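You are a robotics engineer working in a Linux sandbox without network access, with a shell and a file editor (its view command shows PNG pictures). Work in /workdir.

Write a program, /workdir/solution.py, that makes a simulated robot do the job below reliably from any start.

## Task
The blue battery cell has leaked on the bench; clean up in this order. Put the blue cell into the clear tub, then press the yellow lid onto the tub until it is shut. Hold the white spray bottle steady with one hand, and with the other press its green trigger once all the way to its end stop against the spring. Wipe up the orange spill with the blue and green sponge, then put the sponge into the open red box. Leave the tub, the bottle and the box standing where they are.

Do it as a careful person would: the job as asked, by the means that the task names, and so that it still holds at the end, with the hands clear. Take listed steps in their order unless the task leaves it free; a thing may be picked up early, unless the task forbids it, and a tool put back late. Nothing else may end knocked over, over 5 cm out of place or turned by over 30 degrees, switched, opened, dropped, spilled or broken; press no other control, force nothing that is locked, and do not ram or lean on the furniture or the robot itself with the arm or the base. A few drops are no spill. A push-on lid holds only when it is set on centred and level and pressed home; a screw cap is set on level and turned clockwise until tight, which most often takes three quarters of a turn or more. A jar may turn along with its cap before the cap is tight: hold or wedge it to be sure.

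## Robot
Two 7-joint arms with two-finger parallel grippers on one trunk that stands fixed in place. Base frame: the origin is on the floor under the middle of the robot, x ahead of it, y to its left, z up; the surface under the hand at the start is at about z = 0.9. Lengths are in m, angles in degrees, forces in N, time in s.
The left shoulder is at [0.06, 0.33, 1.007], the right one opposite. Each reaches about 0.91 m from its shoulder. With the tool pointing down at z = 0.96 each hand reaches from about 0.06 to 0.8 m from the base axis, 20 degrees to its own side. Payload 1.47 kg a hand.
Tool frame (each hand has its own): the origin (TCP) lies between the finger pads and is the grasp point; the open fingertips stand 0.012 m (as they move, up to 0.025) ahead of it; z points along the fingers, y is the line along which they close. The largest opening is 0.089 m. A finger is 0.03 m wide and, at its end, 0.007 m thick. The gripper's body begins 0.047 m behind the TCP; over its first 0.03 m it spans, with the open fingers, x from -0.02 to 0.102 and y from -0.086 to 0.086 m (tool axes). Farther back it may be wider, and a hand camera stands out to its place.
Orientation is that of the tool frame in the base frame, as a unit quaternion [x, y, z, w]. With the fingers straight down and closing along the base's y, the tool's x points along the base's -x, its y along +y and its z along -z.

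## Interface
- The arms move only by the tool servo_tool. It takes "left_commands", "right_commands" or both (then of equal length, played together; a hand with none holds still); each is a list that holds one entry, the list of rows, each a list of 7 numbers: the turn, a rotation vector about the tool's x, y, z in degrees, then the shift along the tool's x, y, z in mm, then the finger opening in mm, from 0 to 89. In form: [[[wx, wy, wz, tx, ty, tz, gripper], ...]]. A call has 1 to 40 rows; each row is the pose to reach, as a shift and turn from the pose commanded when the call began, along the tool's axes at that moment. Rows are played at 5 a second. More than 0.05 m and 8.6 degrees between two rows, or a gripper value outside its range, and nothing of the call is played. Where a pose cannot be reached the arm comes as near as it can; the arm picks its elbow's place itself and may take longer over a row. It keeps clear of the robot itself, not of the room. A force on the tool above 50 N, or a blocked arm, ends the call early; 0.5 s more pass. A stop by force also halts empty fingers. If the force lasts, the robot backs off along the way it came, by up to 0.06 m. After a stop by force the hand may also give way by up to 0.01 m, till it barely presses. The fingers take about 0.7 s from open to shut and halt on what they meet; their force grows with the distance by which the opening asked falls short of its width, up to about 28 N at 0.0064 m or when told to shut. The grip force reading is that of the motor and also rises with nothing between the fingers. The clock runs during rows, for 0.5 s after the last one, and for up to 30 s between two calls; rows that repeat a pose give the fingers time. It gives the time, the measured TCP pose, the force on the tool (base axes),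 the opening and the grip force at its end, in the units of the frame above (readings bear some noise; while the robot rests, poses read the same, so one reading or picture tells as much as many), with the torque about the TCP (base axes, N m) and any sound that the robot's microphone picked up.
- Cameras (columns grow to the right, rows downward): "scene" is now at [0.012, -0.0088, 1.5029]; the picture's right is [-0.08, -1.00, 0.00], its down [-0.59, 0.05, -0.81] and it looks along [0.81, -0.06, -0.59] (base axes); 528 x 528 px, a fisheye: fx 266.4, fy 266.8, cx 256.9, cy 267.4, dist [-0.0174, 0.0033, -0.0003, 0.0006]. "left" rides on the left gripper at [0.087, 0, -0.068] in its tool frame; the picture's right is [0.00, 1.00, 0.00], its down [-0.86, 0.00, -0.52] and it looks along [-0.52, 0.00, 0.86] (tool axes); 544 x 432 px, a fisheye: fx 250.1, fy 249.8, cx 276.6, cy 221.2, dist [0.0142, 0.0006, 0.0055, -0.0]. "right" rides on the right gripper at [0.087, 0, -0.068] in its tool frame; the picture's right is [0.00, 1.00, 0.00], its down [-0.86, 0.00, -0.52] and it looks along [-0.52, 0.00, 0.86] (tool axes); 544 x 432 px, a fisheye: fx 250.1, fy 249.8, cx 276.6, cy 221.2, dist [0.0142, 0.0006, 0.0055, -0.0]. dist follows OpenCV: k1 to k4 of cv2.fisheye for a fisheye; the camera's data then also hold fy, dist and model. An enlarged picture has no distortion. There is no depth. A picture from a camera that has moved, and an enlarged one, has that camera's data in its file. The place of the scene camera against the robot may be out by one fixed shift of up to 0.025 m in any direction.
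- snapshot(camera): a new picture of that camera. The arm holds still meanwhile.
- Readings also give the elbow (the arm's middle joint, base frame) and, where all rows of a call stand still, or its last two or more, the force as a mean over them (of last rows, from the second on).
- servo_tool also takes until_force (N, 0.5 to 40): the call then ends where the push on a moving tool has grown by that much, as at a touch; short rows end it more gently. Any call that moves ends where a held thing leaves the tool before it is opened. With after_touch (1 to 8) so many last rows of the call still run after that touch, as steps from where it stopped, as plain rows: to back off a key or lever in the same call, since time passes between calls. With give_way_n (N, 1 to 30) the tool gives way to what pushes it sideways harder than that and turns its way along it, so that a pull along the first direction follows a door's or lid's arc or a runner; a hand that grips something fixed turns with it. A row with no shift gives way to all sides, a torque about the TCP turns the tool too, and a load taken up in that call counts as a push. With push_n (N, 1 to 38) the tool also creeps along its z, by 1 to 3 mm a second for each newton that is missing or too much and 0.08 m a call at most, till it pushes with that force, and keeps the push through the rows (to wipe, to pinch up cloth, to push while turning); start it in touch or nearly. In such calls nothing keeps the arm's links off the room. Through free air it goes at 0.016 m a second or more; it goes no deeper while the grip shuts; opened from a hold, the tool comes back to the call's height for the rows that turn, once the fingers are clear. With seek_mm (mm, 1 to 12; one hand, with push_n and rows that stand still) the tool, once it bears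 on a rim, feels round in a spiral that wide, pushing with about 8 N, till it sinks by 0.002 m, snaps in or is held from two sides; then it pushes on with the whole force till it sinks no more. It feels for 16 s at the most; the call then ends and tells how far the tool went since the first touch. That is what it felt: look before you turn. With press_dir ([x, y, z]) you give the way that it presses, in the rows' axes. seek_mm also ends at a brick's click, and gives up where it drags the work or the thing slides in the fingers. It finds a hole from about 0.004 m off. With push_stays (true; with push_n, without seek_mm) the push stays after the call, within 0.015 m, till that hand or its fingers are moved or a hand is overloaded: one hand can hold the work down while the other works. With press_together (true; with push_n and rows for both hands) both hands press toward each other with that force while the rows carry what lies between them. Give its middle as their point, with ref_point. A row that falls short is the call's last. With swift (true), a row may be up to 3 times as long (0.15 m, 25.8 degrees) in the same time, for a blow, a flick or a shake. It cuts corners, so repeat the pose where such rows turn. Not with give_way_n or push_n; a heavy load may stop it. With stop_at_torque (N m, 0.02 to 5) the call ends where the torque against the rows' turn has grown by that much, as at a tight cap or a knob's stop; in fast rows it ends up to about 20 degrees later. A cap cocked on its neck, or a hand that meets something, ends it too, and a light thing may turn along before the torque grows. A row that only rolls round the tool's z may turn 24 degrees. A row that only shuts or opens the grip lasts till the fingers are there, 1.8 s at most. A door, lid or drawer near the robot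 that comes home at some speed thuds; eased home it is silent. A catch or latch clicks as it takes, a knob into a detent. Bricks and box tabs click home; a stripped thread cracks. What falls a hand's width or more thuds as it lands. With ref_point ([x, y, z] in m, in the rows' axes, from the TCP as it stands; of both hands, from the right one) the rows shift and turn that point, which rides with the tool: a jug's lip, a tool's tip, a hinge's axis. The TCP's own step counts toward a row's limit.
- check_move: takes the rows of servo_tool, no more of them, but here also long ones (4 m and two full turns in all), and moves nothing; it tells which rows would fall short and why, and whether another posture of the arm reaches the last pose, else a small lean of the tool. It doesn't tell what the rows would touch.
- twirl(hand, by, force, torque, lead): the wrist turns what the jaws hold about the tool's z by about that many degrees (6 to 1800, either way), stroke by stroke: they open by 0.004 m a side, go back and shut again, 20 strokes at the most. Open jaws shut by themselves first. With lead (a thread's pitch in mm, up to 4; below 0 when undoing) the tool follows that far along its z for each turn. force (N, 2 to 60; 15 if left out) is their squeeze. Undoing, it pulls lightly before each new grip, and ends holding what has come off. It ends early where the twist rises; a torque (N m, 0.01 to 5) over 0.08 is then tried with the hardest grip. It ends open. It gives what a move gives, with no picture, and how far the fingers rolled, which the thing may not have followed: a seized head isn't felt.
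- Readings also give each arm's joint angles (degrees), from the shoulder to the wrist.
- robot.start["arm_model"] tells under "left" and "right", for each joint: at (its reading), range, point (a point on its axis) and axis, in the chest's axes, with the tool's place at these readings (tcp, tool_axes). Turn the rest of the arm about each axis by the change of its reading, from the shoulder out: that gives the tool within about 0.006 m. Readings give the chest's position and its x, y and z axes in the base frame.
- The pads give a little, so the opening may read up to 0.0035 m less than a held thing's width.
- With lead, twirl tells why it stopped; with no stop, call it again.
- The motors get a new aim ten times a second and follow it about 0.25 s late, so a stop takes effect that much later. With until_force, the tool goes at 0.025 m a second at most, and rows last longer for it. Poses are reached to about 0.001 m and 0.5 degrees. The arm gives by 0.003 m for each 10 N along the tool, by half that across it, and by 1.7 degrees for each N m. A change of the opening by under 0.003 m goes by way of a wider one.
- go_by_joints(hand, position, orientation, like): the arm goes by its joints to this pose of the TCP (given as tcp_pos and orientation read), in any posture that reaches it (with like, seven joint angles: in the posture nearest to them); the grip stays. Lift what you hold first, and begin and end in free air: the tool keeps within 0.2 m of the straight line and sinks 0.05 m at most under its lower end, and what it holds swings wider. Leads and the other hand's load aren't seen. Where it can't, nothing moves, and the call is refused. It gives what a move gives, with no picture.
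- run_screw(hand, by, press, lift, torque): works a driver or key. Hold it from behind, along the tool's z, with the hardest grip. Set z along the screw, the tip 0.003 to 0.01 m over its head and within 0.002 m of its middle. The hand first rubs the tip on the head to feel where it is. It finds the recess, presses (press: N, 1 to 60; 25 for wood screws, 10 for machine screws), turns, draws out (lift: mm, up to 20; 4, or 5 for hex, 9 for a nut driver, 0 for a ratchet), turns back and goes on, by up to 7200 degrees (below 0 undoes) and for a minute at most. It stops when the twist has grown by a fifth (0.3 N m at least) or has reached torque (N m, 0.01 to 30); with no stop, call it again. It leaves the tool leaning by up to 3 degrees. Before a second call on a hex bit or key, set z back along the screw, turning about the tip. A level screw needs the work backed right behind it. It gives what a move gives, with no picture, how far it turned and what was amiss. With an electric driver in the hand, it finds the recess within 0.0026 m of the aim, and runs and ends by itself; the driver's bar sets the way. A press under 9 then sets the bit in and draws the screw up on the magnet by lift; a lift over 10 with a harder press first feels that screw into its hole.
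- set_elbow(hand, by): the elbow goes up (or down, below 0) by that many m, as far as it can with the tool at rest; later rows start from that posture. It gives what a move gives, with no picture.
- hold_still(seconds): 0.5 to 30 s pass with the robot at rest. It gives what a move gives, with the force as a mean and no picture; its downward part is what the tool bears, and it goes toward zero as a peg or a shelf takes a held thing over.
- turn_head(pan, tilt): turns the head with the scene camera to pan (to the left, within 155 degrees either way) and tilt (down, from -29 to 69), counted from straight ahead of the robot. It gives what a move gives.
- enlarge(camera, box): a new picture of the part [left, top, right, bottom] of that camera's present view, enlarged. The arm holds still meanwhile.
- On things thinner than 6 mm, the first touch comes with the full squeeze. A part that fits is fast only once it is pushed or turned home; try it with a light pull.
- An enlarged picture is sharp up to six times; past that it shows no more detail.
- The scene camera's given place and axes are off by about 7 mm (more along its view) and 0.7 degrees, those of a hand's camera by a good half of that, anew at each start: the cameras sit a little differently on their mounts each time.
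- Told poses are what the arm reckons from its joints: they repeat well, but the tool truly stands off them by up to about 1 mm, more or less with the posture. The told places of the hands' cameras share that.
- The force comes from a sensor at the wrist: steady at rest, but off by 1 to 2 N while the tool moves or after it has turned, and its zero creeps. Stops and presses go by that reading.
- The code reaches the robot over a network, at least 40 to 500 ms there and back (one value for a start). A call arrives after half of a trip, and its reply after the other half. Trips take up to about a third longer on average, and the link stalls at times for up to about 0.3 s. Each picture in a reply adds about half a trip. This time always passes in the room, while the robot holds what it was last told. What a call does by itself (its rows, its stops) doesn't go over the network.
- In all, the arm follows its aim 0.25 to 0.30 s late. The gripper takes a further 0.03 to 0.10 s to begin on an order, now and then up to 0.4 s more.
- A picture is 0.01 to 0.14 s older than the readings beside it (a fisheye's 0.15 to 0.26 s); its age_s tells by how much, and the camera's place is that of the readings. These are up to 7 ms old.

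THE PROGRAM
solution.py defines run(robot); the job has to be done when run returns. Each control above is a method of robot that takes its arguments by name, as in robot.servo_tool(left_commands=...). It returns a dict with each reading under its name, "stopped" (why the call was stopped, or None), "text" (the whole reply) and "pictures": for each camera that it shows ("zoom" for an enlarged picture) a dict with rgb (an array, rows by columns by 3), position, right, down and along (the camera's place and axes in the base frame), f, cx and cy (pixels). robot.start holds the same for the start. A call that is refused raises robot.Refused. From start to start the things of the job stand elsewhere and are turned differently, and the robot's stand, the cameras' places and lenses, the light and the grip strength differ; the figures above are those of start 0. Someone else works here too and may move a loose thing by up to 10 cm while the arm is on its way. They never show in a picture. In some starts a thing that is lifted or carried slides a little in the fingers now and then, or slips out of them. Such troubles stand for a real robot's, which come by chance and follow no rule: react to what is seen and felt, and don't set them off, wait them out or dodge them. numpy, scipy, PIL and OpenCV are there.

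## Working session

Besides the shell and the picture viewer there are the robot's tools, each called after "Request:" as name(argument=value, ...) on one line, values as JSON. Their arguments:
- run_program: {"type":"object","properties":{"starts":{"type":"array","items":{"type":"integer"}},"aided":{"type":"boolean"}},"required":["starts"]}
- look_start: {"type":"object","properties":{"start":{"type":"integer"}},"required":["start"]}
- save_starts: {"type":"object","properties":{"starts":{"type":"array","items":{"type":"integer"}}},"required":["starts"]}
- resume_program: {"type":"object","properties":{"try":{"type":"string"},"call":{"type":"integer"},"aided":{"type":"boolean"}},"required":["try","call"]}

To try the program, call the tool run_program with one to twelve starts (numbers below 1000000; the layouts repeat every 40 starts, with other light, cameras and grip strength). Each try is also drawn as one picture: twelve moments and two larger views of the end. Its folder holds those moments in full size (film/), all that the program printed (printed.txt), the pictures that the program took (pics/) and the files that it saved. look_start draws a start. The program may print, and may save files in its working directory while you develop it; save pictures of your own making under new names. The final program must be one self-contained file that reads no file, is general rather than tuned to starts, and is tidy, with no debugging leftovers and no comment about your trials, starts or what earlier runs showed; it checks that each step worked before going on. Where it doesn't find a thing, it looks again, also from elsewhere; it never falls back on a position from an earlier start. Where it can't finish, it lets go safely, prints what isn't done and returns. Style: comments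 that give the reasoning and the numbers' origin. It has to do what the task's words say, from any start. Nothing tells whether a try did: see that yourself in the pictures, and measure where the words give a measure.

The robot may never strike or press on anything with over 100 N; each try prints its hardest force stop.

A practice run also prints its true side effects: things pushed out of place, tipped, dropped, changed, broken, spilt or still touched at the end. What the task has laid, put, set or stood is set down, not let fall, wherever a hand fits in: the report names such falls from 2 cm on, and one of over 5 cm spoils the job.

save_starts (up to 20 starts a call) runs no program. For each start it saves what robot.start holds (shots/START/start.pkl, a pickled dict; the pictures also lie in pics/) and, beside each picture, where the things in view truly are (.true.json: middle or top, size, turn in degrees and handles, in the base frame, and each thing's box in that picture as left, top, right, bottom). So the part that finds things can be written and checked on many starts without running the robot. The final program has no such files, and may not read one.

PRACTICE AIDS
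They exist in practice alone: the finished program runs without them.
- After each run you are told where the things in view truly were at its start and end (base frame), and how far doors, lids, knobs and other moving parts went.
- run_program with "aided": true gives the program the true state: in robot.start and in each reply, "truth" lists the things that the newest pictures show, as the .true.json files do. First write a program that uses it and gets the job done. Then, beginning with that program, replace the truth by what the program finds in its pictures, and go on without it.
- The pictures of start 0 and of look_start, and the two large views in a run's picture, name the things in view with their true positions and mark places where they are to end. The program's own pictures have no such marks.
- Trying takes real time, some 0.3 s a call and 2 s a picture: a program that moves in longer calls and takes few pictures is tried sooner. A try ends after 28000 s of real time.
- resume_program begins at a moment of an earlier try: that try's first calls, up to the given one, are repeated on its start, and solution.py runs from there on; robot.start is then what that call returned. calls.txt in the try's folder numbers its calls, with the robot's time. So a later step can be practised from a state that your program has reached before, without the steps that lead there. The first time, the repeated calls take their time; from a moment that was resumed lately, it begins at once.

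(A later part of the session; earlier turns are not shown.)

```bash
cd /workdir; ls; wc -l src/*
```

```text
dev
pics
runs
shots
solution.py
src
start0
    20 src/p00_head.py
   146 src/p10_geom.py
   297 src/p20_world.py
    89 src/p30_rig.py
    71 src/p40_things.py
    33 src/p45_bench.py
   114 src/p50_view.py
   130 src/p52_find.py
    29 src/p54_tub.py
    93 src/p56_room.py
   260 src/p60_job.py
    81 src/p62_survey.py
   233 src/p70_carry.py
    83 src/p71_drag.py
   196 src/p72_lid.py
   168 src/p74_spray.py
    80 src/p76_wipe.py
   114 src/p78_box.py
    58 src/p90_main.py
  2295 total
```

```bash
cd /workdir; cat src/p00_head.py src/p10_geom.py src/p20_world.py
```

```text
"""Clean up after a leaked battery cell: tub the cell, shut the tub, spray, wipe, bin the sponge."""
import copy

import cv2
import numpy as np
from scipy import ndimage
from scipy.optimize import least_squares
from scipy.sparse.csgraph import dijkstra
from scipy.spatial.distance import cdist
from scipy.spatial.transform import Rotation


class Trouble(Exception):
    """A step did not go as planned; the message says what was seen or felt."""


class Refusal(Trouble):
    """The robot refused a call, and nothing moved."""


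# ---------------------------------------------------------------- geometry

UP = np.array([0.0, 0.0, 1.0])
HANDS = ("left", "right")
OTHER = {"left": "right", "right": "left"}


def unit(v):
    v = np.asarray(v, float)
    return v / np.linalg.norm(v, axis=-1, keepdims=True)


def heading(az):
    """Level unit vector at an azimuth in degrees."""
    a = np.radians(az)
    return np.stack([np.cos(a), np.sin(a), 0.0 * a], -1)


def azimuth(v):
    v = np.asarray(v, float)
    return np.degrees(np.arctan2(v[..., 1], v[..., 0]))


def wrap(deg, period=360.0):
    return (deg + period / 2) % period - period / 2


def at_height(p, z):
    return np.array([p[0], p[1], z])


def turn(axis, deg):
    """Rotation matrices about axis 0, 1 or 2, for one angle or an array of them."""
    a = np.radians(np.asarray(deg, float))
    i, j = (axis + 1) % 3, (axis + 2) % 3
    R = np.zeros(a.shape + (3, 3))
    R[..., axis, axis] = 1
    R[..., i, i] = R[..., j, j] = np.cos(a)
    R[..., j, i] = np.sin(a)
    R[..., i, j] = -np.sin(a)
    return R


def tool(az, tilt=0.0, roll=0.0):
    """Tool axes with the fingers leaning from straight down toward az. At roll 0 they close
    level and the camera hangs on the near, lower side; at roll 180 it rides on top."""
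    return turn(2, az) @ turn(1, 180.0 - np.asarray(tilt, float)) @ turn(2, roll)


def apply(R, v):
    return np.einsum("...ij,...j->...i", R, v)


def grid(*axes):
    """Every combination of the given values, as one flat array per axis."""
    return [g.ravel() for g in np.meshgrid(*[np.asarray(a, float) for a in axes], indexing="ij")]


# ---------------------------------------------------------------- the arms

# The fingertips swing on 55 mm links: 12 mm ahead of the TCP when open, 25 mm at most.
def tip_ahead(opening):
    return -0.030 + np.sqrt(0.055 ** 2 - (opening / 2 - 0.009) ** 2)


class Arm:
    """Kinematics of one arm, taken from the robot's own arm model. Joint angles are in degrees.
    Joints 1, 3, 5 and 7 roll about the stretched arm, joints 2, 4 and 6 bend it."""

    def __init__(self, model, chest):
        points, axes = np.array(model["point"]), unit(model["axis"])
        tcp = np.array(model["tcp"])
        for i, angle in enumerate(model["at"]):      # undo the readings: the arm stands straight up
            R = Rotation.from_rotvec(-angle * axes[i], degrees=True).as_matrix()
            points[i + 1:] = (points[i + 1:] - points[i]) @ R.T + points[i]
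            axes[i + 1:] = axes[i + 1:] @ R.T
            tcp = R @ (tcp - points[i]) + points[i]
        self.shoulder = points[0] + chest
        self.sign = np.sign(axes.sum(1))
        self.upper, self.fore = points[3] - points[0], points[5] - points[3]
        self.wrist = tcp - points[5]
        self.low, self.high = np.array(model["range"]).T

    def frames(self, q):
        """Places and axes of the upper arm, the forearm, the wrist and the tool."""
        q = np.asarray(q, float) * self.sign
        R3 = turn(2, q[..., 0]) @ turn(1, q[..., 1]) @ turn(2, q[..., 2])
        elbow = self.shoulder + R3 @ self.upper
        R4 = R3 @ turn(1, q[..., 3])
        wrist = elbow + R4 @ self.fore
        R6 = R4 @ turn(2, q[..., 4]) @ turn(1, q[..., 5])
        return [(self.shoulder + 0 * elbow, R3), (elbow, R4), (wrist, R6),
                (wrist + R6 @ self.wrist, R6 @ turn(2, q[..., 6] + 180))]

    def pose(self, q):
        return self.frames(q)[3]

    def solve(self, p, R, q7, bend, flip):
        """Joint angles (NaN where there are none) for TCP poses. Joint 7 fixes the elbow's
        place; bend and flip (+1 or -1) pick the branch at the wrist and at the shoulder."""
        R6 = R @ turn(2, -self.sign[6] * q7 - 180)
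        reach = p - R6 @ self.wrist - self.shoulder
        a, b = np.linalg.norm(self.upper), np.linalg.norm(self.fore)
        straight = np.arctan2(self.upper[0], self.upper[2]) - np.arctan2(self.fore[0], self.fore[2])
        with np.errstate(invalid="ignore"):
            q4 = np.degrees(straight + np.arccos(((reach ** 2).sum(-1) - a * a - b * b) / (2 * a * b)))
            v4 = turn(1, -q4) @ self.upper + self.fore
            v6 = apply(np.swapaxes(R6, -1, -2), reach)
            q6 = np.degrees(bend * np.arccos(v4[..., 2] / np.hypot(v6[..., 0], v6[..., 2]))
                            - np.arctan2(v6[..., 0], v6[..., 2]))
        q5 = azimuth(v4) - azimuth(apply(turn(1, q6), v6))
        R3 = R6 @ turn(1, -q6) @ turn(2, -q5) @ turn(1, -q4)
        q1 = np.degrees(np.arctan2(flip * R3[..., 1, 2], flip * R3[..., 0, 2]))
        q2 = flip * np.degrees(np.arccos(np.clip(R3[..., 2, 2], -1, 1)))
        q3 = np.degrees(np.arctan2(flip * R3[..., 2, 1], -flip * R3[..., 2, 0]))
        q = np.stack([q1, q2, q3, q4, q5, q6, self.sign[6] * q7 + 0 * q1], -1) * self.sign
        return wrap(q - 90.0 * (np.arange(7) == 3)) + 90.0 * (np.arange(7) == 3)

    def spare_reach(self, p, R):
        """How much farther the wrist could go, with joint 7 turned to the best, before the arm is nearly straight."""
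        line = p - self.wrist[2] * R[..., 2] - self.shoulder
        along = (line * R[..., 2]).sum(-1)
        beside = np.linalg.norm(np.cross(line, R[..., 2]), axis=-1) - abs(self.wrist[0])
        return np.linalg.norm(self.upper) + np.linalg.norm(self.fore) - 0.007 - np.hypot(along, beside)

    def slack(self, q):
        """Degrees left to the nearest joint end; -1 where there is no solution."""
        return np.nan_to_num(np.minimum(q - self.low, self.high - q).min(-1), nan=-1.0)

    def follow(self, q, p, R):
        """The postures that least joint motion takes from q to the nearby poses p, R, as the
        servo does, and the miss in m (a radian counts as 0.3 m)."""
        q = np.array(q, float)
        for step in range(7):
            f = self.frames(q)
            miss = np.concatenate([p - f[3][0], 0.3 * Rotation.from_matrix(
                R @ np.swapaxes(f[3][1], -1, -2)).as_rotvec()], -1)
            if step == 6 or np.abs(miss).max() < 2e-4:
                return q, np.linalg.norm(miss, axis=-1)
            axes = np.stack([UP + 0 * f[0][0], turn(2, q[..., 0] * self.sign[0])[..., 1], f[0][1][..., 2],
                             f[1][1][..., 1], f[1][1][..., 2], f[2][1][..., 1], f[2][1][..., 2]], -2)
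            axes = axes * self.sign[:, None]
            arms = f[3][0][..., None, :] - np.stack([f[i][0] for i in (0, 0, 0, 1, 2, 2, 3)], -2)
            J = np.concatenate([np.cross(axes, arms), 0.3 * axes], -1)
            gram = np.swapaxes(J, -1, -2) @ J + 2e-5 * np.eye(6)
            q += np.clip(np.degrees((J @ np.linalg.solve(gram, miss[..., None]))[..., 0]), -20, 20)

# ---------------------------------------------------------------- room for the arms

def hand_spheres(opening):
    """Spheres (x, y, z, radius) that cover the hand, in tool axes, the finger plates first. The
    body and the camera get 5 mm to spare; the fingers and the block on the body's back get none,
    since they have to come close to things."""
    tip, y = tip_ahead(opening), opening / 2
    knuckle = np.arcsin((y - 0.009) / 0.055) + 0.49      # its corner swings 28 degrees outside the link
    plates = [(0.0115, y + 0.0035, tip - 0.0035, 0.0035), (0.0105, y + 0.0045, tip - 0.018, 0.005),
              (0.0105, y + 0.0045, tip - 0.033, 0.005)]
    links = [(0.010, y + 0.010, tip - 0.048, 0.008), (0.006, y + 0.019, tip - 0.064, 0.011)]
    sides = [(0, y + 0.009, tip - 0.036, 0.007), (0, 0.035 + 0.044 * np.sin(knuckle), 0.044 * np.cos(knuckle) - 0.091, 0.014),
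             (0, 0.046, -0.074, 0.018), (0, 0.030, -0.070, 0.027), (0, 0.021, -0.103, 0.038),
             (-0.044, 0.007, -0.091, 0.018), (-0.044, 0.007, -0.107, 0.018)]
    middle = [(0, 0, -0.070, 0.027), (0, 0, -0.140, 0.049), (0, 0, -0.185, 0.052),
              (0.092, 0, -0.079, 0.026), (0.062, 0, -0.106, 0.016)]
    return np.array([(a * x, b * y, z, r) for x, y, z, r in plates + links for a in (1, -1) for b in (1, -1)]
                    + [(x, b * y, z, r) for x, y, z, r in sides for b in (1, -1)] + middle)


# Spheres round the upper arm, the forearm and the wrist, fitted to their outlines plus 1 cm.
LINK_SPHERES = [np.array([(0, 0, 0.10, 0.11), (0, 0, 0.20, 0.07)]),
                np.array([(0, 0, 0, 0.095), (-0.04, 0, 0.06, 0.095), (-0.0775, 0, 0.13, 0.07),
                          (-0.0775, 0, 0.20, 0.06), (-0.0775, 0, 0.27, 0.07)]),
                np.array([(0, 0, 0, 0.072), (-0.076, 0, -0.003, 0.068)])]
NO_LOAD = np.zeros((0, 4))


def placed(spheres, p, R):
    """Spheres given in a frame, as (..., n, 4) in the base frame."""
    centres = p[..., None, :] + spheres[:, :3] @ np.swapaxes(R, -1, -2)
    return np.concatenate([centres, np.broadcast_to(spheres[:, 3:], centres.shape[:-1] + (1,))], -1)


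def gap(a, b):
    """Least distance between two sets of spheres."""
    p, q = a[..., :3], b[..., :3]
    square = (p * p).sum(-1)[..., :, None] + (q * q).sum(-1)[..., None, :] - 2 * p @ np.swapaxes(q, -1, -2)
    return (np.sqrt(np.abs(square)) - a[..., :, None, 3] - b[..., None, :, 3]).min((-1, -2))


class Solid:
    """A block with rounded upright edges (so also a cylinder); with a wall it is a tube."""

    def __init__(self, centre, axes, half, corner=0.0, wall=0.0):
        self.centre, self.axes, self.half = np.asarray(centre, float), axes, np.asarray(half, float)
        self.corner, self.wall = corner, wall

    def distance(self, P):
        q = np.abs((P - self.centre) @ self.axes) - self.half
        x, y, z = q[..., 0] + self.corner, q[..., 1] + self.corner, q[..., 2]
        side = np.hypot(np.maximum(x, 0), np.maximum(y, 0)) + np.minimum(np.maximum(x, y), 0) - self.corner
        if self.wall:
            side = np.abs(side + self.wall / 2) - self.wall / 2
        return np.hypot(np.maximum(side, 0), np.maximum(z, 0)) + np.minimum(np.maximum(side, z), 0)

    def moved(self, p, R=np.eye(3)):
        return Solid(p + R @ self.centre, R @ self.axes, self.half, self.corner, self.wall)

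    def outline(self):
        """Points round the lower and the upper face."""
        way = heading(np.arange(7.5, 360, 15) if self.corner else np.arange(45, 360, 90))
        rim = np.sign(way) * (self.half - self.corner) + self.corner * way
        return self.centre + np.vstack([rim - self.half[2] * UP, rim + self.half[2] * UP]) @ self.axes.T


def block(x, y, z, corner=0.0, wall=0.0):
    """A solid from its extents; a single number stands for that much to either side."""
    low, high = np.array([(-e, e) if np.isscalar(e) else e for e in (x, y, z)]).T
    return Solid((low + high) / 2, np.eye(3), (high - low) / 2, corner, wall)


def drum(radius, z, wall=0.0):
    return block(radius, radius, z, radius, wall)


class Planner:
    """Finds postures and ways that keep clear of the named obstacles and of the robot itself."""

    def __init__(self, rig):
        self.rig = rig
        self.obstacles = {}
        self.random = np.random.default_rng(0)
        # The head and its pole, the unseen room behind, the plate that carries the arms, and their feet.
        self.trunk = [drum(0.07, (1.43, 1.6)), drum(0.045, (0, 1.6)), block((-2, -0.32), 2, (0, 3)), block(0.16, 0.45, (0, 0.76))]
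        self.trunk += [drum(0.07, (-1, 0.05)).moved(arm.shoulder) for arm in rig.arms.values()]

    def room(self, spheres, skip=(), more=()):
        """Least distance from the spheres to the obstacles."""
        solids = [s for name, group in self.obstacles.items() if name not in skip for s in group]
        sets = spheres.reshape(-1, *spheres.shape[-2:])
        middle = sets[..., :3].mean(1)
        size = (np.linalg.norm(sets[..., :3] - middle[:, None], axis=-1) + sets[..., 3]).max(1)
        room = np.ones(len(sets))
        for solid in solids + list(more):
            d = solid.distance(middle) - size      # beyond 5 cm this bound will do
            near = d < np.minimum(room, 0.05)
            d[near] = (solid.distance(sets[near, :, :3]) - sets[near, :, 3]).min(1)
            room = np.minimum(room, d)
        return room.reshape(spheres.shape[:-2])

    def body(self, hand, q, opening, load=NO_LOAD):
        """Spheres of the three links and of the hand with its load."""
        frames = self.rig.arms[hand].frames(q)
        return ([placed(s, *f) for s, f in zip(LINK_SPHERES, frames)]
                + [placed(np.vstack([hand_spheres(opening), load]), *frames[3])])

    def standing(self, hand):
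        """Spheres of an arm as it stands now."""
        return np.concatenate(self.body(hand, self.rig.joints(hand), self.rig.opening[hand]))

    def apart(self, hand, a, b):
        """How far any part of an arm stands in one posture from its place in another."""
        spheres = np.concatenate(self.body(hand, np.array([a, b]), 0.0), -2)
        return np.linalg.norm(spheres[0] - spheres[1], axis=-1).max()

    def hand_room(self, p, R, opening, load=NO_LOAD, skip=(), other=None):
        """Room round a hand. skip names what its fingers and its load may touch or, if it holds
        the word "carried", what goes along with the hand and so does not count at all."""
        own = hand_spheres(opening)
        near, rest = placed(np.vstack([own[:12], load]), p, R), placed(own[12:], p, R)
        d = np.minimum(self.room(near, skip, self.trunk), self.room(rest, skip if "carried" in skip else (), self.trunk))
        return d if other is None else np.minimum(d, gap(np.concatenate([near, rest], -2), other))

    def arm_room(self, hand, q, other):
        upper, fore, wrist, fist = self.body(hand, q, 0.089)
        fist = fist[..., -13:, :]
        links = np.concatenate([fore, wrist], -2)
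        d = np.minimum(self.room(upper[..., 1:, :], (), self.trunk[:2]), self.room(links, (), self.trunk))
        if other is not None:
            d = np.minimum(d, gap(np.concatenate([upper, links], -2), other))
        # The spheres are generous, so the arm may come 15 mm into its own.
        folded = np.minimum(gap(np.concatenate([wrist, fist], -2), upper), gap(fist, fore[..., :4, :]))
        return np.minimum(d, folded + 0.015)

    def postures(self, hand, p, R):
        """All postures, 12 degrees of joint 7 apart, for each of the poses: pose index, angles."""
        q7, bend, flip = grid(np.arange(-162, 163, 12), (-1, 1), (-1, 1))
        arm = self.rig.arms[hand]
        q = arm.solve(p[:, None], R[:, None], q7, bend, flip)
        index, branch = np.nonzero(arm.slack(q) > 6)
        return index, q[index, branch]

    def strain(self, hand, q, room):
        """How awkward a posture is: little room, a joint near its end, a straight or low elbow, a
        wrist that is straight or bent the unusual way."""
        arm = self.rig.arms[hand]
        return (np.maximum(0, 1 - room / 0.04) ** 2 + np.maximum(0, 1 - arm.slack(q) / 30) ** 2
                + np.maximum(0, 1 - (q[..., 3] - 23) / 25) ** 2 + np.clip(1 - q[..., 5] / 35, 0, 1.2)
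                + 6 * np.maximum(0, 1.18 - arm.frames(q)[1][0][..., 2]))

    def reach(self, hand, poses, opening, cost=0.0, load=NO_LOAD, skip=(), other="standing", keep=4, tries=250):
        """Picks among candidates, each a short run of straight moves. poses lists the run's
        (places, axes), the hardest to reach first. Gives (cost, candidate, postures along the
        run) for the best few."""
        arm = self.rig.arms[hand]
        other = self.standing(OTHER[hand]) if isinstance(other, str) else other
        count = max(max(np.size(p) // 3, np.size(R) // 9) for p, R in poses)
        poses = [(np.broadcast_to(p, (count, 3)), np.broadcast_to(R, (count, 3, 3))) for p, R in poses]
        cost = np.broadcast_to(cost, count).astype(float)
        alive, room = np.nonzero(np.isfinite(cost))[0], np.ones(count)
        between = [(p + s * (q - p), R) for (p, R), (q, _) in zip(poses, poses[1:])
                   for s in np.linspace(0, 1, min(int(np.linalg.norm(q - p, axis=1).max() / 0.025), 5) + 2)[1:-1]]
        for p, R in poses + between:
            alive = alive[arm.spare_reach(p[alive], R[alive]) > -0.005]
            room[alive] = np.minimum(room[alive], self.hand_room(p[alive], R[alive], opening, load, skip, other))
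            alive = alive[room[alive] > 0]
        cost += np.maximum(0, 1 - room / 0.02) ** 2
        alive = alive[np.argsort(cost[alive], kind="stable")]
        found = []
        for chunk in np.split(alive, range(tries, len(alive), tries)):
            if len(chunk) and (len(found) < keep or cost[chunk[0]] < found[0][0] - 0.6):
                found += self._runs(hand, [(p[chunk], R[chunk]) for p, R in poses], cost[chunk], chunk, other, keep)
                found.sort(key=lambda f: f[0])
        return found[:keep]

    def _runs(self, hand, poses, cost, names, other, keep):
        arm = self.rig.arms[hand]
        index, q = self.postures(hand, *poses[0])
        if not len(q):
            return []
        room = self.arm_room(hand, q, other)
        travel = np.linalg.norm(q - self.rig.joints(hand), axis=-1) / 500
        rank = np.where(room > 0, cost[index] + travel + self.strain(hand, q, room), np.inf)
        best = np.argsort(rank)[:400 + 4 * keep]
        best = best[np.isfinite(rank[best])]
        index, q, travel = index[best], q[best], travel[best]
        worst, run = self.strain(hand, q, room[best]), [q]
        for (p0, R0), (p1, R1) in zip(poses, poses[1:]):
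            if not len(q):
                return []
            steps = int(np.linalg.norm(p1 - p0, axis=-1).max() / 0.06) + 1
            swing = Rotation.from_matrix(np.swapaxes(R0[index], -1, -2) @ R1[index]).as_rotvec()
            for s in np.arange(1, steps + 1) / steps:
                before = q
                q, miss = arm.follow(q, (p0 + s * (p1 - p0))[index], R0[index] @ Rotation.from_rotvec(s * swing).as_matrix())
                room = self.arm_room(hand, q, other)
                fine = (miss < 5e-4) & (room > 0) & (arm.slack(q) > 4) & (np.abs(q - before).max(-1) < 45)
                worst = np.where(fine, np.maximum(worst, self.strain(hand, q, room)), np.inf)
            run.append(q)
        total, found = cost[index] + travel + worst, {}
        for i in np.argsort(total):
            if np.isfinite(total[i]) and len(found) < keep:      # one posture of each kind per candidate
                kind = (index[i], *(q[i, [0, 4, 5]] // (120, 180, 180)))
                found.setdefault(kind, (total[i], names[index[i]], [q[i] for q in run]))
        return list(found.values())

    def way(self, hand, goal, load, bench, hubs):
        """Postures between which the joints can go straight to the goal; None if there is no way.
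        A load stays over the bench if it can, since what falls to the floor is out of reach."""
        arm, opening = self.rig.arms[hand], self.rig.opening[hand]
        other, ends = self.standing(OTHER[hand]), np.array([self.rig.joints(hand), goal])
        tips, axes = arm.pose(ends)

        def room(q):
            p, R = arm.pose(q)
            d = np.minimum(self.hand_room(p, R, opening, load, (), other), self.arm_room(hand, q, other))
            return np.minimum(d, bench.inside(p + R @ load[:, :3].mean(0)) / 3) if len(load) and bench and margin > 0.01 else d

        def free(q):      # near the ends there need be no more room than the ends have
            p = arm.pose(q)[0]
            wanted = (end_room + 0.1 * np.linalg.norm(p[..., None, :] - tips, axis=-1)).min(-1) - 0.003
            return (room(q) > np.minimum(wanted, margin)) & (arm.slack(q) > min(5, *arm.slack(ends) - 1)) & (p[..., 0] > -0.05)

        margin = 0.02
        end_room = room(ends)
        if shortest(ends, free):
            return [goal]
        # Raised and drawn-back copies of both ends are the likeliest stops; the rest is random.
        shifts = [0.06 * UP, 0.14 * UP, 0.25 * UP, -0.07 * axes[:, :, 2], 0.1 * (UP - axes[:, :, 2])]
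        eased = np.vstack([arm.follow(ends, tips + shift, axes)[0] for shift in shifts] + hubs)

        def scatter(count, spread):
            pairs, share = eased[self.random.integers(len(eased), size=(2, count))], self.random.random((count, 1))
            q = np.vstack([eased, share * pairs[0] + (1 - share) * pairs[1] + self.random.normal(0, spread, (count, 7))])
            return q[(arm.slack(q) > 5) & (arm.frames(q)[1][0][:, 2] > 1.1)]      # with the elbow well up

        for spread, margin in ((15, 0.02), (35, 0.015)):
            stops = scatter(400, spread)
            found = shortest(np.vstack([ends, stops[room(stops) > margin][:130]]), free)
            if found:
                return found
        margin = 0.008
        return shortest(np.vstack([ends, *thread(ends, free, lambda: scatter(80, 50), self.random)]), free)


def joint_distance(a, b):
    """Between all postures of a and of b; the joints near the hand count for less."""
    return cdist(*(q * [1, 1, 1, 1, 0.6, 0.6, 0.4] for q in (a, b)))


def shortest(nodes, free):
    """The shortest chain of postures from the first node to the second; a leg is checked only when it is wanted."""
    length, checked = joint_distance(nodes, nodes) + 25, set()
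    for _ in range(350 if len(nodes) > 40 else len(nodes) ** 2):
        total, before = dijkstra(length, indices=0, return_predecessors=True)
        if not np.isfinite(total[1]):
            break
        chain = [1]
        while chain[0] != 0:
            chain.insert(0, before[chain[0]])
        for a, b in zip(chain, chain[1:]):
            if (a, b) not in checked and not free(np.linspace(nodes[a], nodes[b], int(np.abs(nodes[a] - nodes[b]).max() / 2.5) + 3)).all():
                length[a, b] = length[b, a] = 0      # no edge
                break
            checked.add((a, b))
        else:
            return list(nodes[chain[1:]])
    return None


def thread(ends, free, aims, random):
    """For tight places: two trees grow from the ends, toward the aims, toward each other and at random,
    in legs of up to 30 degrees. Gives the postures on the way along which they meet, if they do."""
    trees, parents = [ends[:1], ends[1:]], [[-1], [-1]]
    for turn_ in range(120):
        own, far = turn_ % 2, 1 - turn_ % 2
        near = trees[own][random.integers(len(trees[own]), size=30)] + random.normal(0, 15, (30, 7))
        goals = np.vstack([aims(), near, trees[far][joint_distance(trees[far], trees[own]).min(1).argsort()[:10]]])
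        stems = joint_distance(goals, trees[own]).argmin(1)
        legs = goals - trees[own][stems]
        share = np.minimum(1, 30 / (np.abs(legs).max(1, keepdims=True) + 1e-9))
        line = trees[own][stems] + np.linspace(0, 1, 13)[1:, None, None] * share * legs
        length = free(line).cumprod(0).sum(0)
        grown = np.nonzero(length > 1)[0]
        trees[own] = np.vstack([trees[own], line[length[grown] - 1, grown]])
        parents[own] += list(stems[grown])
        distance = joint_distance(*trees)
        if distance.min() < 1e-6:
            chain = []
            for tree, parent, i in zip(trees, parents, np.unravel_index(distance.argmin(), distance.shape)):
                while i > 0:
                    chain.append(tree[i])
                    i = parent[i]
            return chain[1:]
    return []
```

```bash
cd /workdir; cat src/p30_rig.py src/p40_things.py src/p45_bench.py src/p50_view.py
```

```text
# ---------------------------------------------------------------- driving the robot

class Rig:
    """The robot's controls, in base-frame poses, with the latest readings."""

    def __init__(self, robot):
        self.robot, self.state = robot, robot.start
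        chest = np.array(robot.start["chest position"])
        self.arms = {h: Arm(robot.start["arm_model"][h], chest) for h in HANDS}
        self.opening = {h: min(0.089, robot.start[h + "_grip_width"]) for h in HANDS}
        self.aim = {h: self.pose(h) for h in HANDS}      # rows count from the commanded pose

    def call(self, name, **arguments):
        try:
            reply = getattr(self.robot, name)(**arguments)
        except self.robot.Refused as refusal:
            raise Refusal(f"{name} was refused: {refusal}") from None
        if "left_tcp_pos" in reply:
            self.state = reply
        return reply

    def pose(self, hand):
        return (np.array(self.state[hand + "_tcp_pos"]),
                Rotation.from_quat(self.state[hand + "_orientation"]).as_matrix())

    def joints(self, hand):
        return np.array(self.state[hand + "_joint angles"])

    def force(self, hand):
        return np.array(self.state[hand + "_force"])

    def width(self, hand):
        return self.state[hand + "_grip_width"]

    def rows(self, poses, **options):
        """Plays up to 40 poses (place, axes, opening) per hand; tells why the call was stopped, if it was."""
        for hand, run in poses.items():
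            p0, R0 = self.aim[hand]
            options[hand + "_commands"] = [[[*Rotation.from_matrix(R0.T @ R).as_rotvec(degrees=True).tolist(),
                                             *(1000 * R0.T @ (p - p0)).tolist(), float(np.clip(1000 * g, 0, 89))] for p, R, g in run]]
        reply = self.call("servo_tool", **options)
        for hand, run in poses.items():
            self.opening[hand] = run[-1][2]
            # After a stop or a row that fell short the robot counts from where the hand is.
            self.aim[hand] = self.pose(hand) if reply["stopped"] or "out of reach" in reply["text"] else run[-1][:2]
        return reply["stopped"]

    def glide(self, hand, *stops, opening=None, speed=0.15, rest=0, **options):
        """Straight moves through places or (place, axes), at five rows a second."""
        p0, R0 = self.aim[hand]
        opening = self.opening[hand] if opening is None else opening
        poses = []
        for stop in stops:
            p1, R1 = stop if isinstance(stop, tuple) else (stop, R0)
            swing = Rotation.from_matrix(R0.T @ R1).as_rotvec()
            n = int(max(np.linalg.norm(p1 - p0) * 5 / speed, np.degrees(np.linalg.norm(swing)) / 7)) + 1
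            poses += [(p0 + s * (p1 - p0), R0 @ Rotation.from_rotvec(s * swing).as_matrix(), opening)
                      for s in np.arange(1, n + 1) / n]
            p0, R0 = p1, R1
        poses += [(p0, R0, opening)] * rest
        for first in range(0, len(poses), 40):
            stopped = self.rows({hand: poses[first:first + 40]}, **options)
            if stopped:
                return stopped
        return None

    def move(self, hand, *stops, **options):
        """A glide that is expected to meet nothing."""
        stopped = self.glide(hand, *stops, **options)
        if stopped:
            raise Trouble(stopped)

    def fingers(self, hand, opening):
        """Sets the opening and waits for the fingers; gives the width that they came to."""
        self.rows({hand: [(*self.aim[hand], opening)]})
        return self.width(hand)

    def settle(self, hand, q):
        """Takes up a nearby posture that leaves the tool where it is, if the robot will."""
        p, R = self.arms[hand].pose(q)
        try:
            stopped = self.call("go_by_joints", hand=hand, position=p.tolist(), like=q.tolist(),
                                orientation=Rotation.from_matrix(R).as_quat().tolist())["stopped"]
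        except Refusal:
            return
        self.aim[hand] = self.pose(hand)
        if stopped:
            raise Trouble(stopped)

# ---------------------------------------------------------------- the things

BENCH = 0.9                 # height of the bench top, as given with the task
LID_RADIUS, LID_HEIGHT = 0.053, 0.0095
TUB_RADIUS, TUB_HEIGHT = 0.049, 0.082
SHUT_HEIGHT = 0.086         # the lid's top when it is home
SPONGE_HALF = np.array([0.048, 0.033, 0.016])
FLOOR = 0.003               # thickness of the tub's and the box's floor
BOX_HINGE = np.array([0.0, 0.053, 0.062]), turn(0, 75)      # its lid stands open by 105 degrees

# Coloured parts of each thing in its own axes, measured on the things. The cell and the sponge,
# which may come to lie another way up, count from their middle, the others from their foot.
# The bottle counts from under its neck, with x toward the trigger.
PARTS = {
    "cell": [("blue", drum(0.009, 0.032))] + [("metal", drum(0.009, (z - 0.0003, z + 0.0003))) for z in (-0.0323, 0.0323)],
    "tub": [("clear", drum(TUB_RADIUS, (0, TUB_HEIGHT), wall=0.003))],
    "lid": [("yellow", drum(LID_RADIUS, (0, LID_HEIGHT)))],
    "sponge": [("blue", block(0.047, 0.032, (-0.016, 0.007), 0.008)), ("green", block(0.047, 0.032, (0.007, 0.016), 0.008))],
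    "box": [("red", block(0.075, 0.050, (0, 0.060), wall=0.003)),
            ("red", block(0.077, (0, 0.104), (-0.004, 0)).moved(*BOX_HINGE)),
            ("metal", block(0.040, (0.050, 0.100), (-0.030, -0.004)).moved(*BOX_HINGE))],
    "bottle": [("label", block(0.051, 0.029, (0, 0.115), 0.024)), ("white", block(0.041, 0.026, (0.115, 0.145), 0.022)),
               ("white", block(0.027, 0.020, (0.145, 0.170), 0.019)), ("white", drum(0.014, (0.170, 0.208))),
               ("green", drum(0.016, (0.208, 0.228))), ("green", drum(0.0105, (0.228, 0.240))),
               ("white", block((-0.041, 0.046), 0.012, (0.240, 0.271))), ("white", block((-0.041, -0.02), 0.012, (0.228, 0.240))),
               ("green", block((0.046, 0.060), 0.008, (0.251, 0.268))), ("green", block((0.037, 0.046), 0.007, (0.197, 0.245)))],
}


def balls(xs, ys, zs, radius):
    return np.column_stack([*grid(xs, ys, zs), np.full(len(xs) * len(ys) * len(zs), radius)])


def ring(radius, z=0.0, count=72):
    return radius * heading(np.arange(count) * 360 / count) + z * UP


# Spheres that fill the things. A squeezed sponge spreads at its ends, so its corners get 2 mm more.
FILLING = {
    "bottle": np.vstack([balls([-0.022, 0.022], [0], [0.03, 0.07, 0.11], 0.03), balls([0], [0], [0.145], 0.03),
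                         balls([0], [0], [0.185, 0.215], 0.016), balls([-0.026, 0, 0.026, 0.045], [0], [0.255], 0.016)]),
    "cell": balls([0], [0], np.linspace(-0.024, 0.024, 4), 0.0095),
    "lid": np.column_stack([np.vstack([ring(0.048, 0.005, 24), ring(0.025, 0.005, 8)]), np.full(32, 0.005)]),
    "sponge": np.vstack([balls([-0.032, 0, 0.032], [-0.017, 0.017], [0], 0.016),
                         balls([-0.043, 0.043], [-0.028, 0, 0.028], [-0.011, 0.011], 0.005)]),
}


class Thing:
    """A thing of the job at a place, with its axes."""

    def __init__(self, name, p, R):
        self.name, self.p, self.R = name, np.asarray(p, float), R
        self.views = []      # the close looks that it was placed by

    def parts(self):
        return [(colour, solid.moved(self.p, self.R)) for colour, solid in PARTS[self.name]]

    def solids(self):
        return [solid for _, solid in self.parts()]

    def filling(self, spare=0.0):
        return placed(FILLING[self.name], self.p, self.R) + (0, 0, 0, spare)

    def middle(self):
        return self.p + {"bottle": 0.22, "tub": TUB_HEIGHT, "box": 0.06}.get(self.name, 0.0) * UP

    def turned(self, yaw):
        """The thing's axes after turns about the vertical."""
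        return turn(2, yaw) @ self.R


class Bench:
    """The bench top: a rectangle with its middle, its axes and its half sides."""

    def __init__(self, middle, yaw, half):
        self.p, self.R, self.half = at_height(middle, BENCH), turn(2, yaw), np.asarray(half, float)

    def inside(self, P):
        """How far points lie within the nearest edge."""
        return (self.half - np.abs((P - self.p) @ self.R)[..., :2]).min(-1)

    def edge_spots(self, inset, p):
        """Spots along all edges, that far inside and every 4 cm from those nearest to p, and the
        azimuth that leads inward from each."""
        spots, inward = [], []
        for axis, side in ((0, -1), (0, 1), (1, -1), (1, 1)):
            out, length = side * self.R[:, axis], self.half[1 - axis] - 0.08
            for t in np.arange(((p - self.p) @ self.R[:, 1 - axis] + length) % 0.04 - length, length, 0.04):
                spots.append(self.p + (self.half[axis] - inset) * out + t * self.R[:, 1 - axis])
                inward.append(azimuth(-out))
        return np.array(spots), np.array(inward)

    def outward(self, p):
        """The way to the edge that is nearest to p."""
        local = ((p - self.p) @ self.R)[:2]
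        axis = (self.half - np.abs(local)).argmin()
        return np.sign(local[axis]) * self.R[:, axis]

    def solids(self):
        """The top, 4 cm thick, and the frame and drawers under it, which stand 2 cm back."""
        x, y = self.half
        return [solid.moved(self.p, self.R) for solid in (block(x, y, (-0.04, 0)), block(x - 0.02, y, (-BENCH, -0.04)))]

# ---------------------------------------------------------------- pictures

# Hue, its tolerance (degrees) and half the saturation of each colour, with the bench made grey.
# The tolerances shut out the lime cells in the tray and the teal of the analyser.
COLOURS = {"red": (2, 13, 0.35), "orange": (28, 10, 0.24), "yellow": (52, 13, 0.25),
           "green": (128, 26, 0.20), "blue": (218, 12, 0.24)}


def sight_spheres(opening):
    """Spheres that cover all that a hand hides; its camera is left out."""
    spheres = hand_spheres(opening)[:-2]
    return np.vstack([spheres, spheres[:20] * (0, 1, 1, 1)]) + (0, 0, 0, 0.006)


class View:
    """A hand camera's picture: where points show in it, and its layers. These are the brightness,
    how much each pixel has of each colour, and "free", which is 0 where the picture tells nothing."""

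    def __init__(self, picture, tool_pose, mount):
        self.tool = tool_pose
        self.p = np.array(picture["position"]) + tool_pose[1] @ mount
        self.R = np.column_stack([picture["right"], picture["down"], picture["along"]])
        self.focal, self.centre = np.array([picture["f"], picture["fy"]]), np.array([picture["cx"], picture["cy"]])
        self.bulge = [*picture["dist"][::-1], 1.0]
        # Most of what a camera sees here is grey, so the median tint is the camera's own.
        rgb = picture["rgb"].astype(np.float32)
        plain = rgb[(rgb.min(-1) > 50) & (rgb.max(-1) < 250)]
        rgb /= (np.median(plain / plain.mean(-1, keepdims=True), 0) * np.percentile(plain.mean(-1), 60)).astype(np.float32)
        hue, saturation, value = cv2.split(cv2.cvtColor(rgb, cv2.COLOR_RGB2HSV))
        # The hue of black is noise, and that of overexposed white is the tint's opposite.
        saturation *= np.clip(value / 0.3, 0, 1) * np.clip((250 - picture["rgb"].min(-1).astype(np.float32)) / 40, 0, 1)
        self.layers = {name: np.clip((wide - np.abs(wrap(hue - middle))) / 5 + 0.5, 0, 1) * np.clip(1.5 * saturation / half - 1, 0, 1)
                       for name, (middle, wide, half) in COLOURS.items()}
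        grey = rgb.mean(-1)
        slope = np.hypot(*np.gradient(blur(grey, 1)))      # an edge is what stands out from the grain
        self.layers.update(grey=grey, tint=saturation, edge=slope ** 2 / (slope ** 2 + 4 * np.median(slope[value > 0.5]) ** 2))
        self.layers["free"] = np.ones_like(grey)

    def without(self, *spheres):
        """This view less what the spheres hide, and less the lens's rim beyond 60 degrees."""
        spheres, (rows, columns) = np.vstack([NO_LOAD, *spheres]), self.layers["free"].shape
        rays = self.rays(np.dstack(np.meshgrid(np.arange(1.5, columns, 4), np.arange(1.5, rows, 4))))
        toward = spheres[:, :3] - self.p
        blocked = rays @ toward.T > np.sqrt(np.maximum((toward ** 2).sum(-1) - spheres[:, 3] ** 2, 0))
        free = ~blocked.any(-1) & (rays @ self.R[:, 2] > 0.5)
        view = copy.copy(self)
        view.layers = dict(self.layers, free=np.minimum(self.layers["free"], cv2.resize(free.astype(np.float32), (columns, rows))))
        return view

    def project(self, P):
        d = (P - self.p) @ self.R
        aside = np.hypot(d[..., 0], d[..., 1]) + 1e-9
        angle = np.arctan2(aside, d[..., 2])
        return self.centre + self.focal * d[..., :2] * (angle * np.polyval(self.bulge, angle ** 2) / aside)[..., None]

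    def rays(self, pixels):
        xy = (pixels - self.centre) / self.focal
        angle = bent = np.linalg.norm(xy, axis=-1, keepdims=True) + 1e-9
        for _ in range(4):
            angle = bent / np.polyval(self.bulge, angle ** 2)
        return np.concatenate([xy * np.sin(angle) / bent, np.cos(angle)], -1) @ self.R.T

    def sample(self, P, *names):
        """Layers at a sheet of points, (rows, columns, 3); 0 beyond the picture."""
        where = self.project(P).astype(np.float32)
        return [cv2.remap(self.layers[name], where, None, cv2.INTER_LINEAR) for name in names]

    def blobs(self, colour):
        """Downward lines of sight to the largest patches of a colour."""
        _, _, stats, centres = cv2.connectedComponentsWithStats((self.layers[colour] * self.layers["free"] > 0.5).astype(np.uint8))
        order = 1 + np.argsort(-stats[1:, cv2.CC_STAT_AREA])[:25]
        rays = self.rays(centres[order[stats[order, cv2.CC_STAT_AREA] > 10]])
        return rays[rays[:, 2] < -0.1]


def sheet(middle, half, step):
    """A level square of points, x along its rows' index and y along its columns'."""
    ticks = np.arange(-round(half / step), round(half / step) + 1) * step
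    return middle + np.dstack([*np.meshgrid(ticks, ticks, indexing="ij"), np.zeros((len(ticks),) * 2)])


def blur(image, sigma):
    return cv2.GaussianBlur(image, (0, 0), sigma)


def climb(score, start, steps):
    """The best point near the start, by grids of seven points a side with these steps."""
    best = np.array(start, float)
    for step in steps:
        near = best + np.column_stack(grid(*[np.arange(-3, 4)] * len(best))) * step
        best = near[score(near).argmax()]
    return best


# Edges that outline an open finger for its camera, in mm of tool axes: both ends and the way outward.
FINGER_EDGES = [((14.5, 47, 11), (14.5, 52, 11), (0, 0, 1)), ((14.5, 52.5, 9), (14.5, 52.5, -3), (0, 1, 0)),
                ((11, 44.5, 10), (-11, 44.5, 10), (0, -1, 0)), ((-14, 44.5, 7), (-14, 44.5, -17), (0, -1, 0))]


def mount_error(views):
    """How far a hand's camera truly stands from its given place, in tool axes: the shift that puts
    the outline of the open fingers where its views show it. The brightest of all views has the
    black fingers against a bright ground."""
    p, R = views[0].tool
    views[0].layers["bright"] = blur(np.minimum(np.max([view.layers["grey"] for view in views], 0), 0.9), 1)
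    edges = [(np.linspace(a, b, 6) * (1, side, 1), np.tile(out, (6, 1)) * (1, side, 1)) for a, b, out in FINGER_EDGES for side in (1, -1)]
    points, out = (np.vstack(column) / 1000 for column in zip(*edges))

    def contrast(shifts):
        outside, inside = (views[0].sample(p + (points + side * out - shifts[:, None]) @ R.T, "bright")[0] for side in (1, -1))
        return (outside - inside).mean(1)

    return climb(contrast, np.zeros(3), (0.003, 0.001, 0.0005, 0.0002))
```

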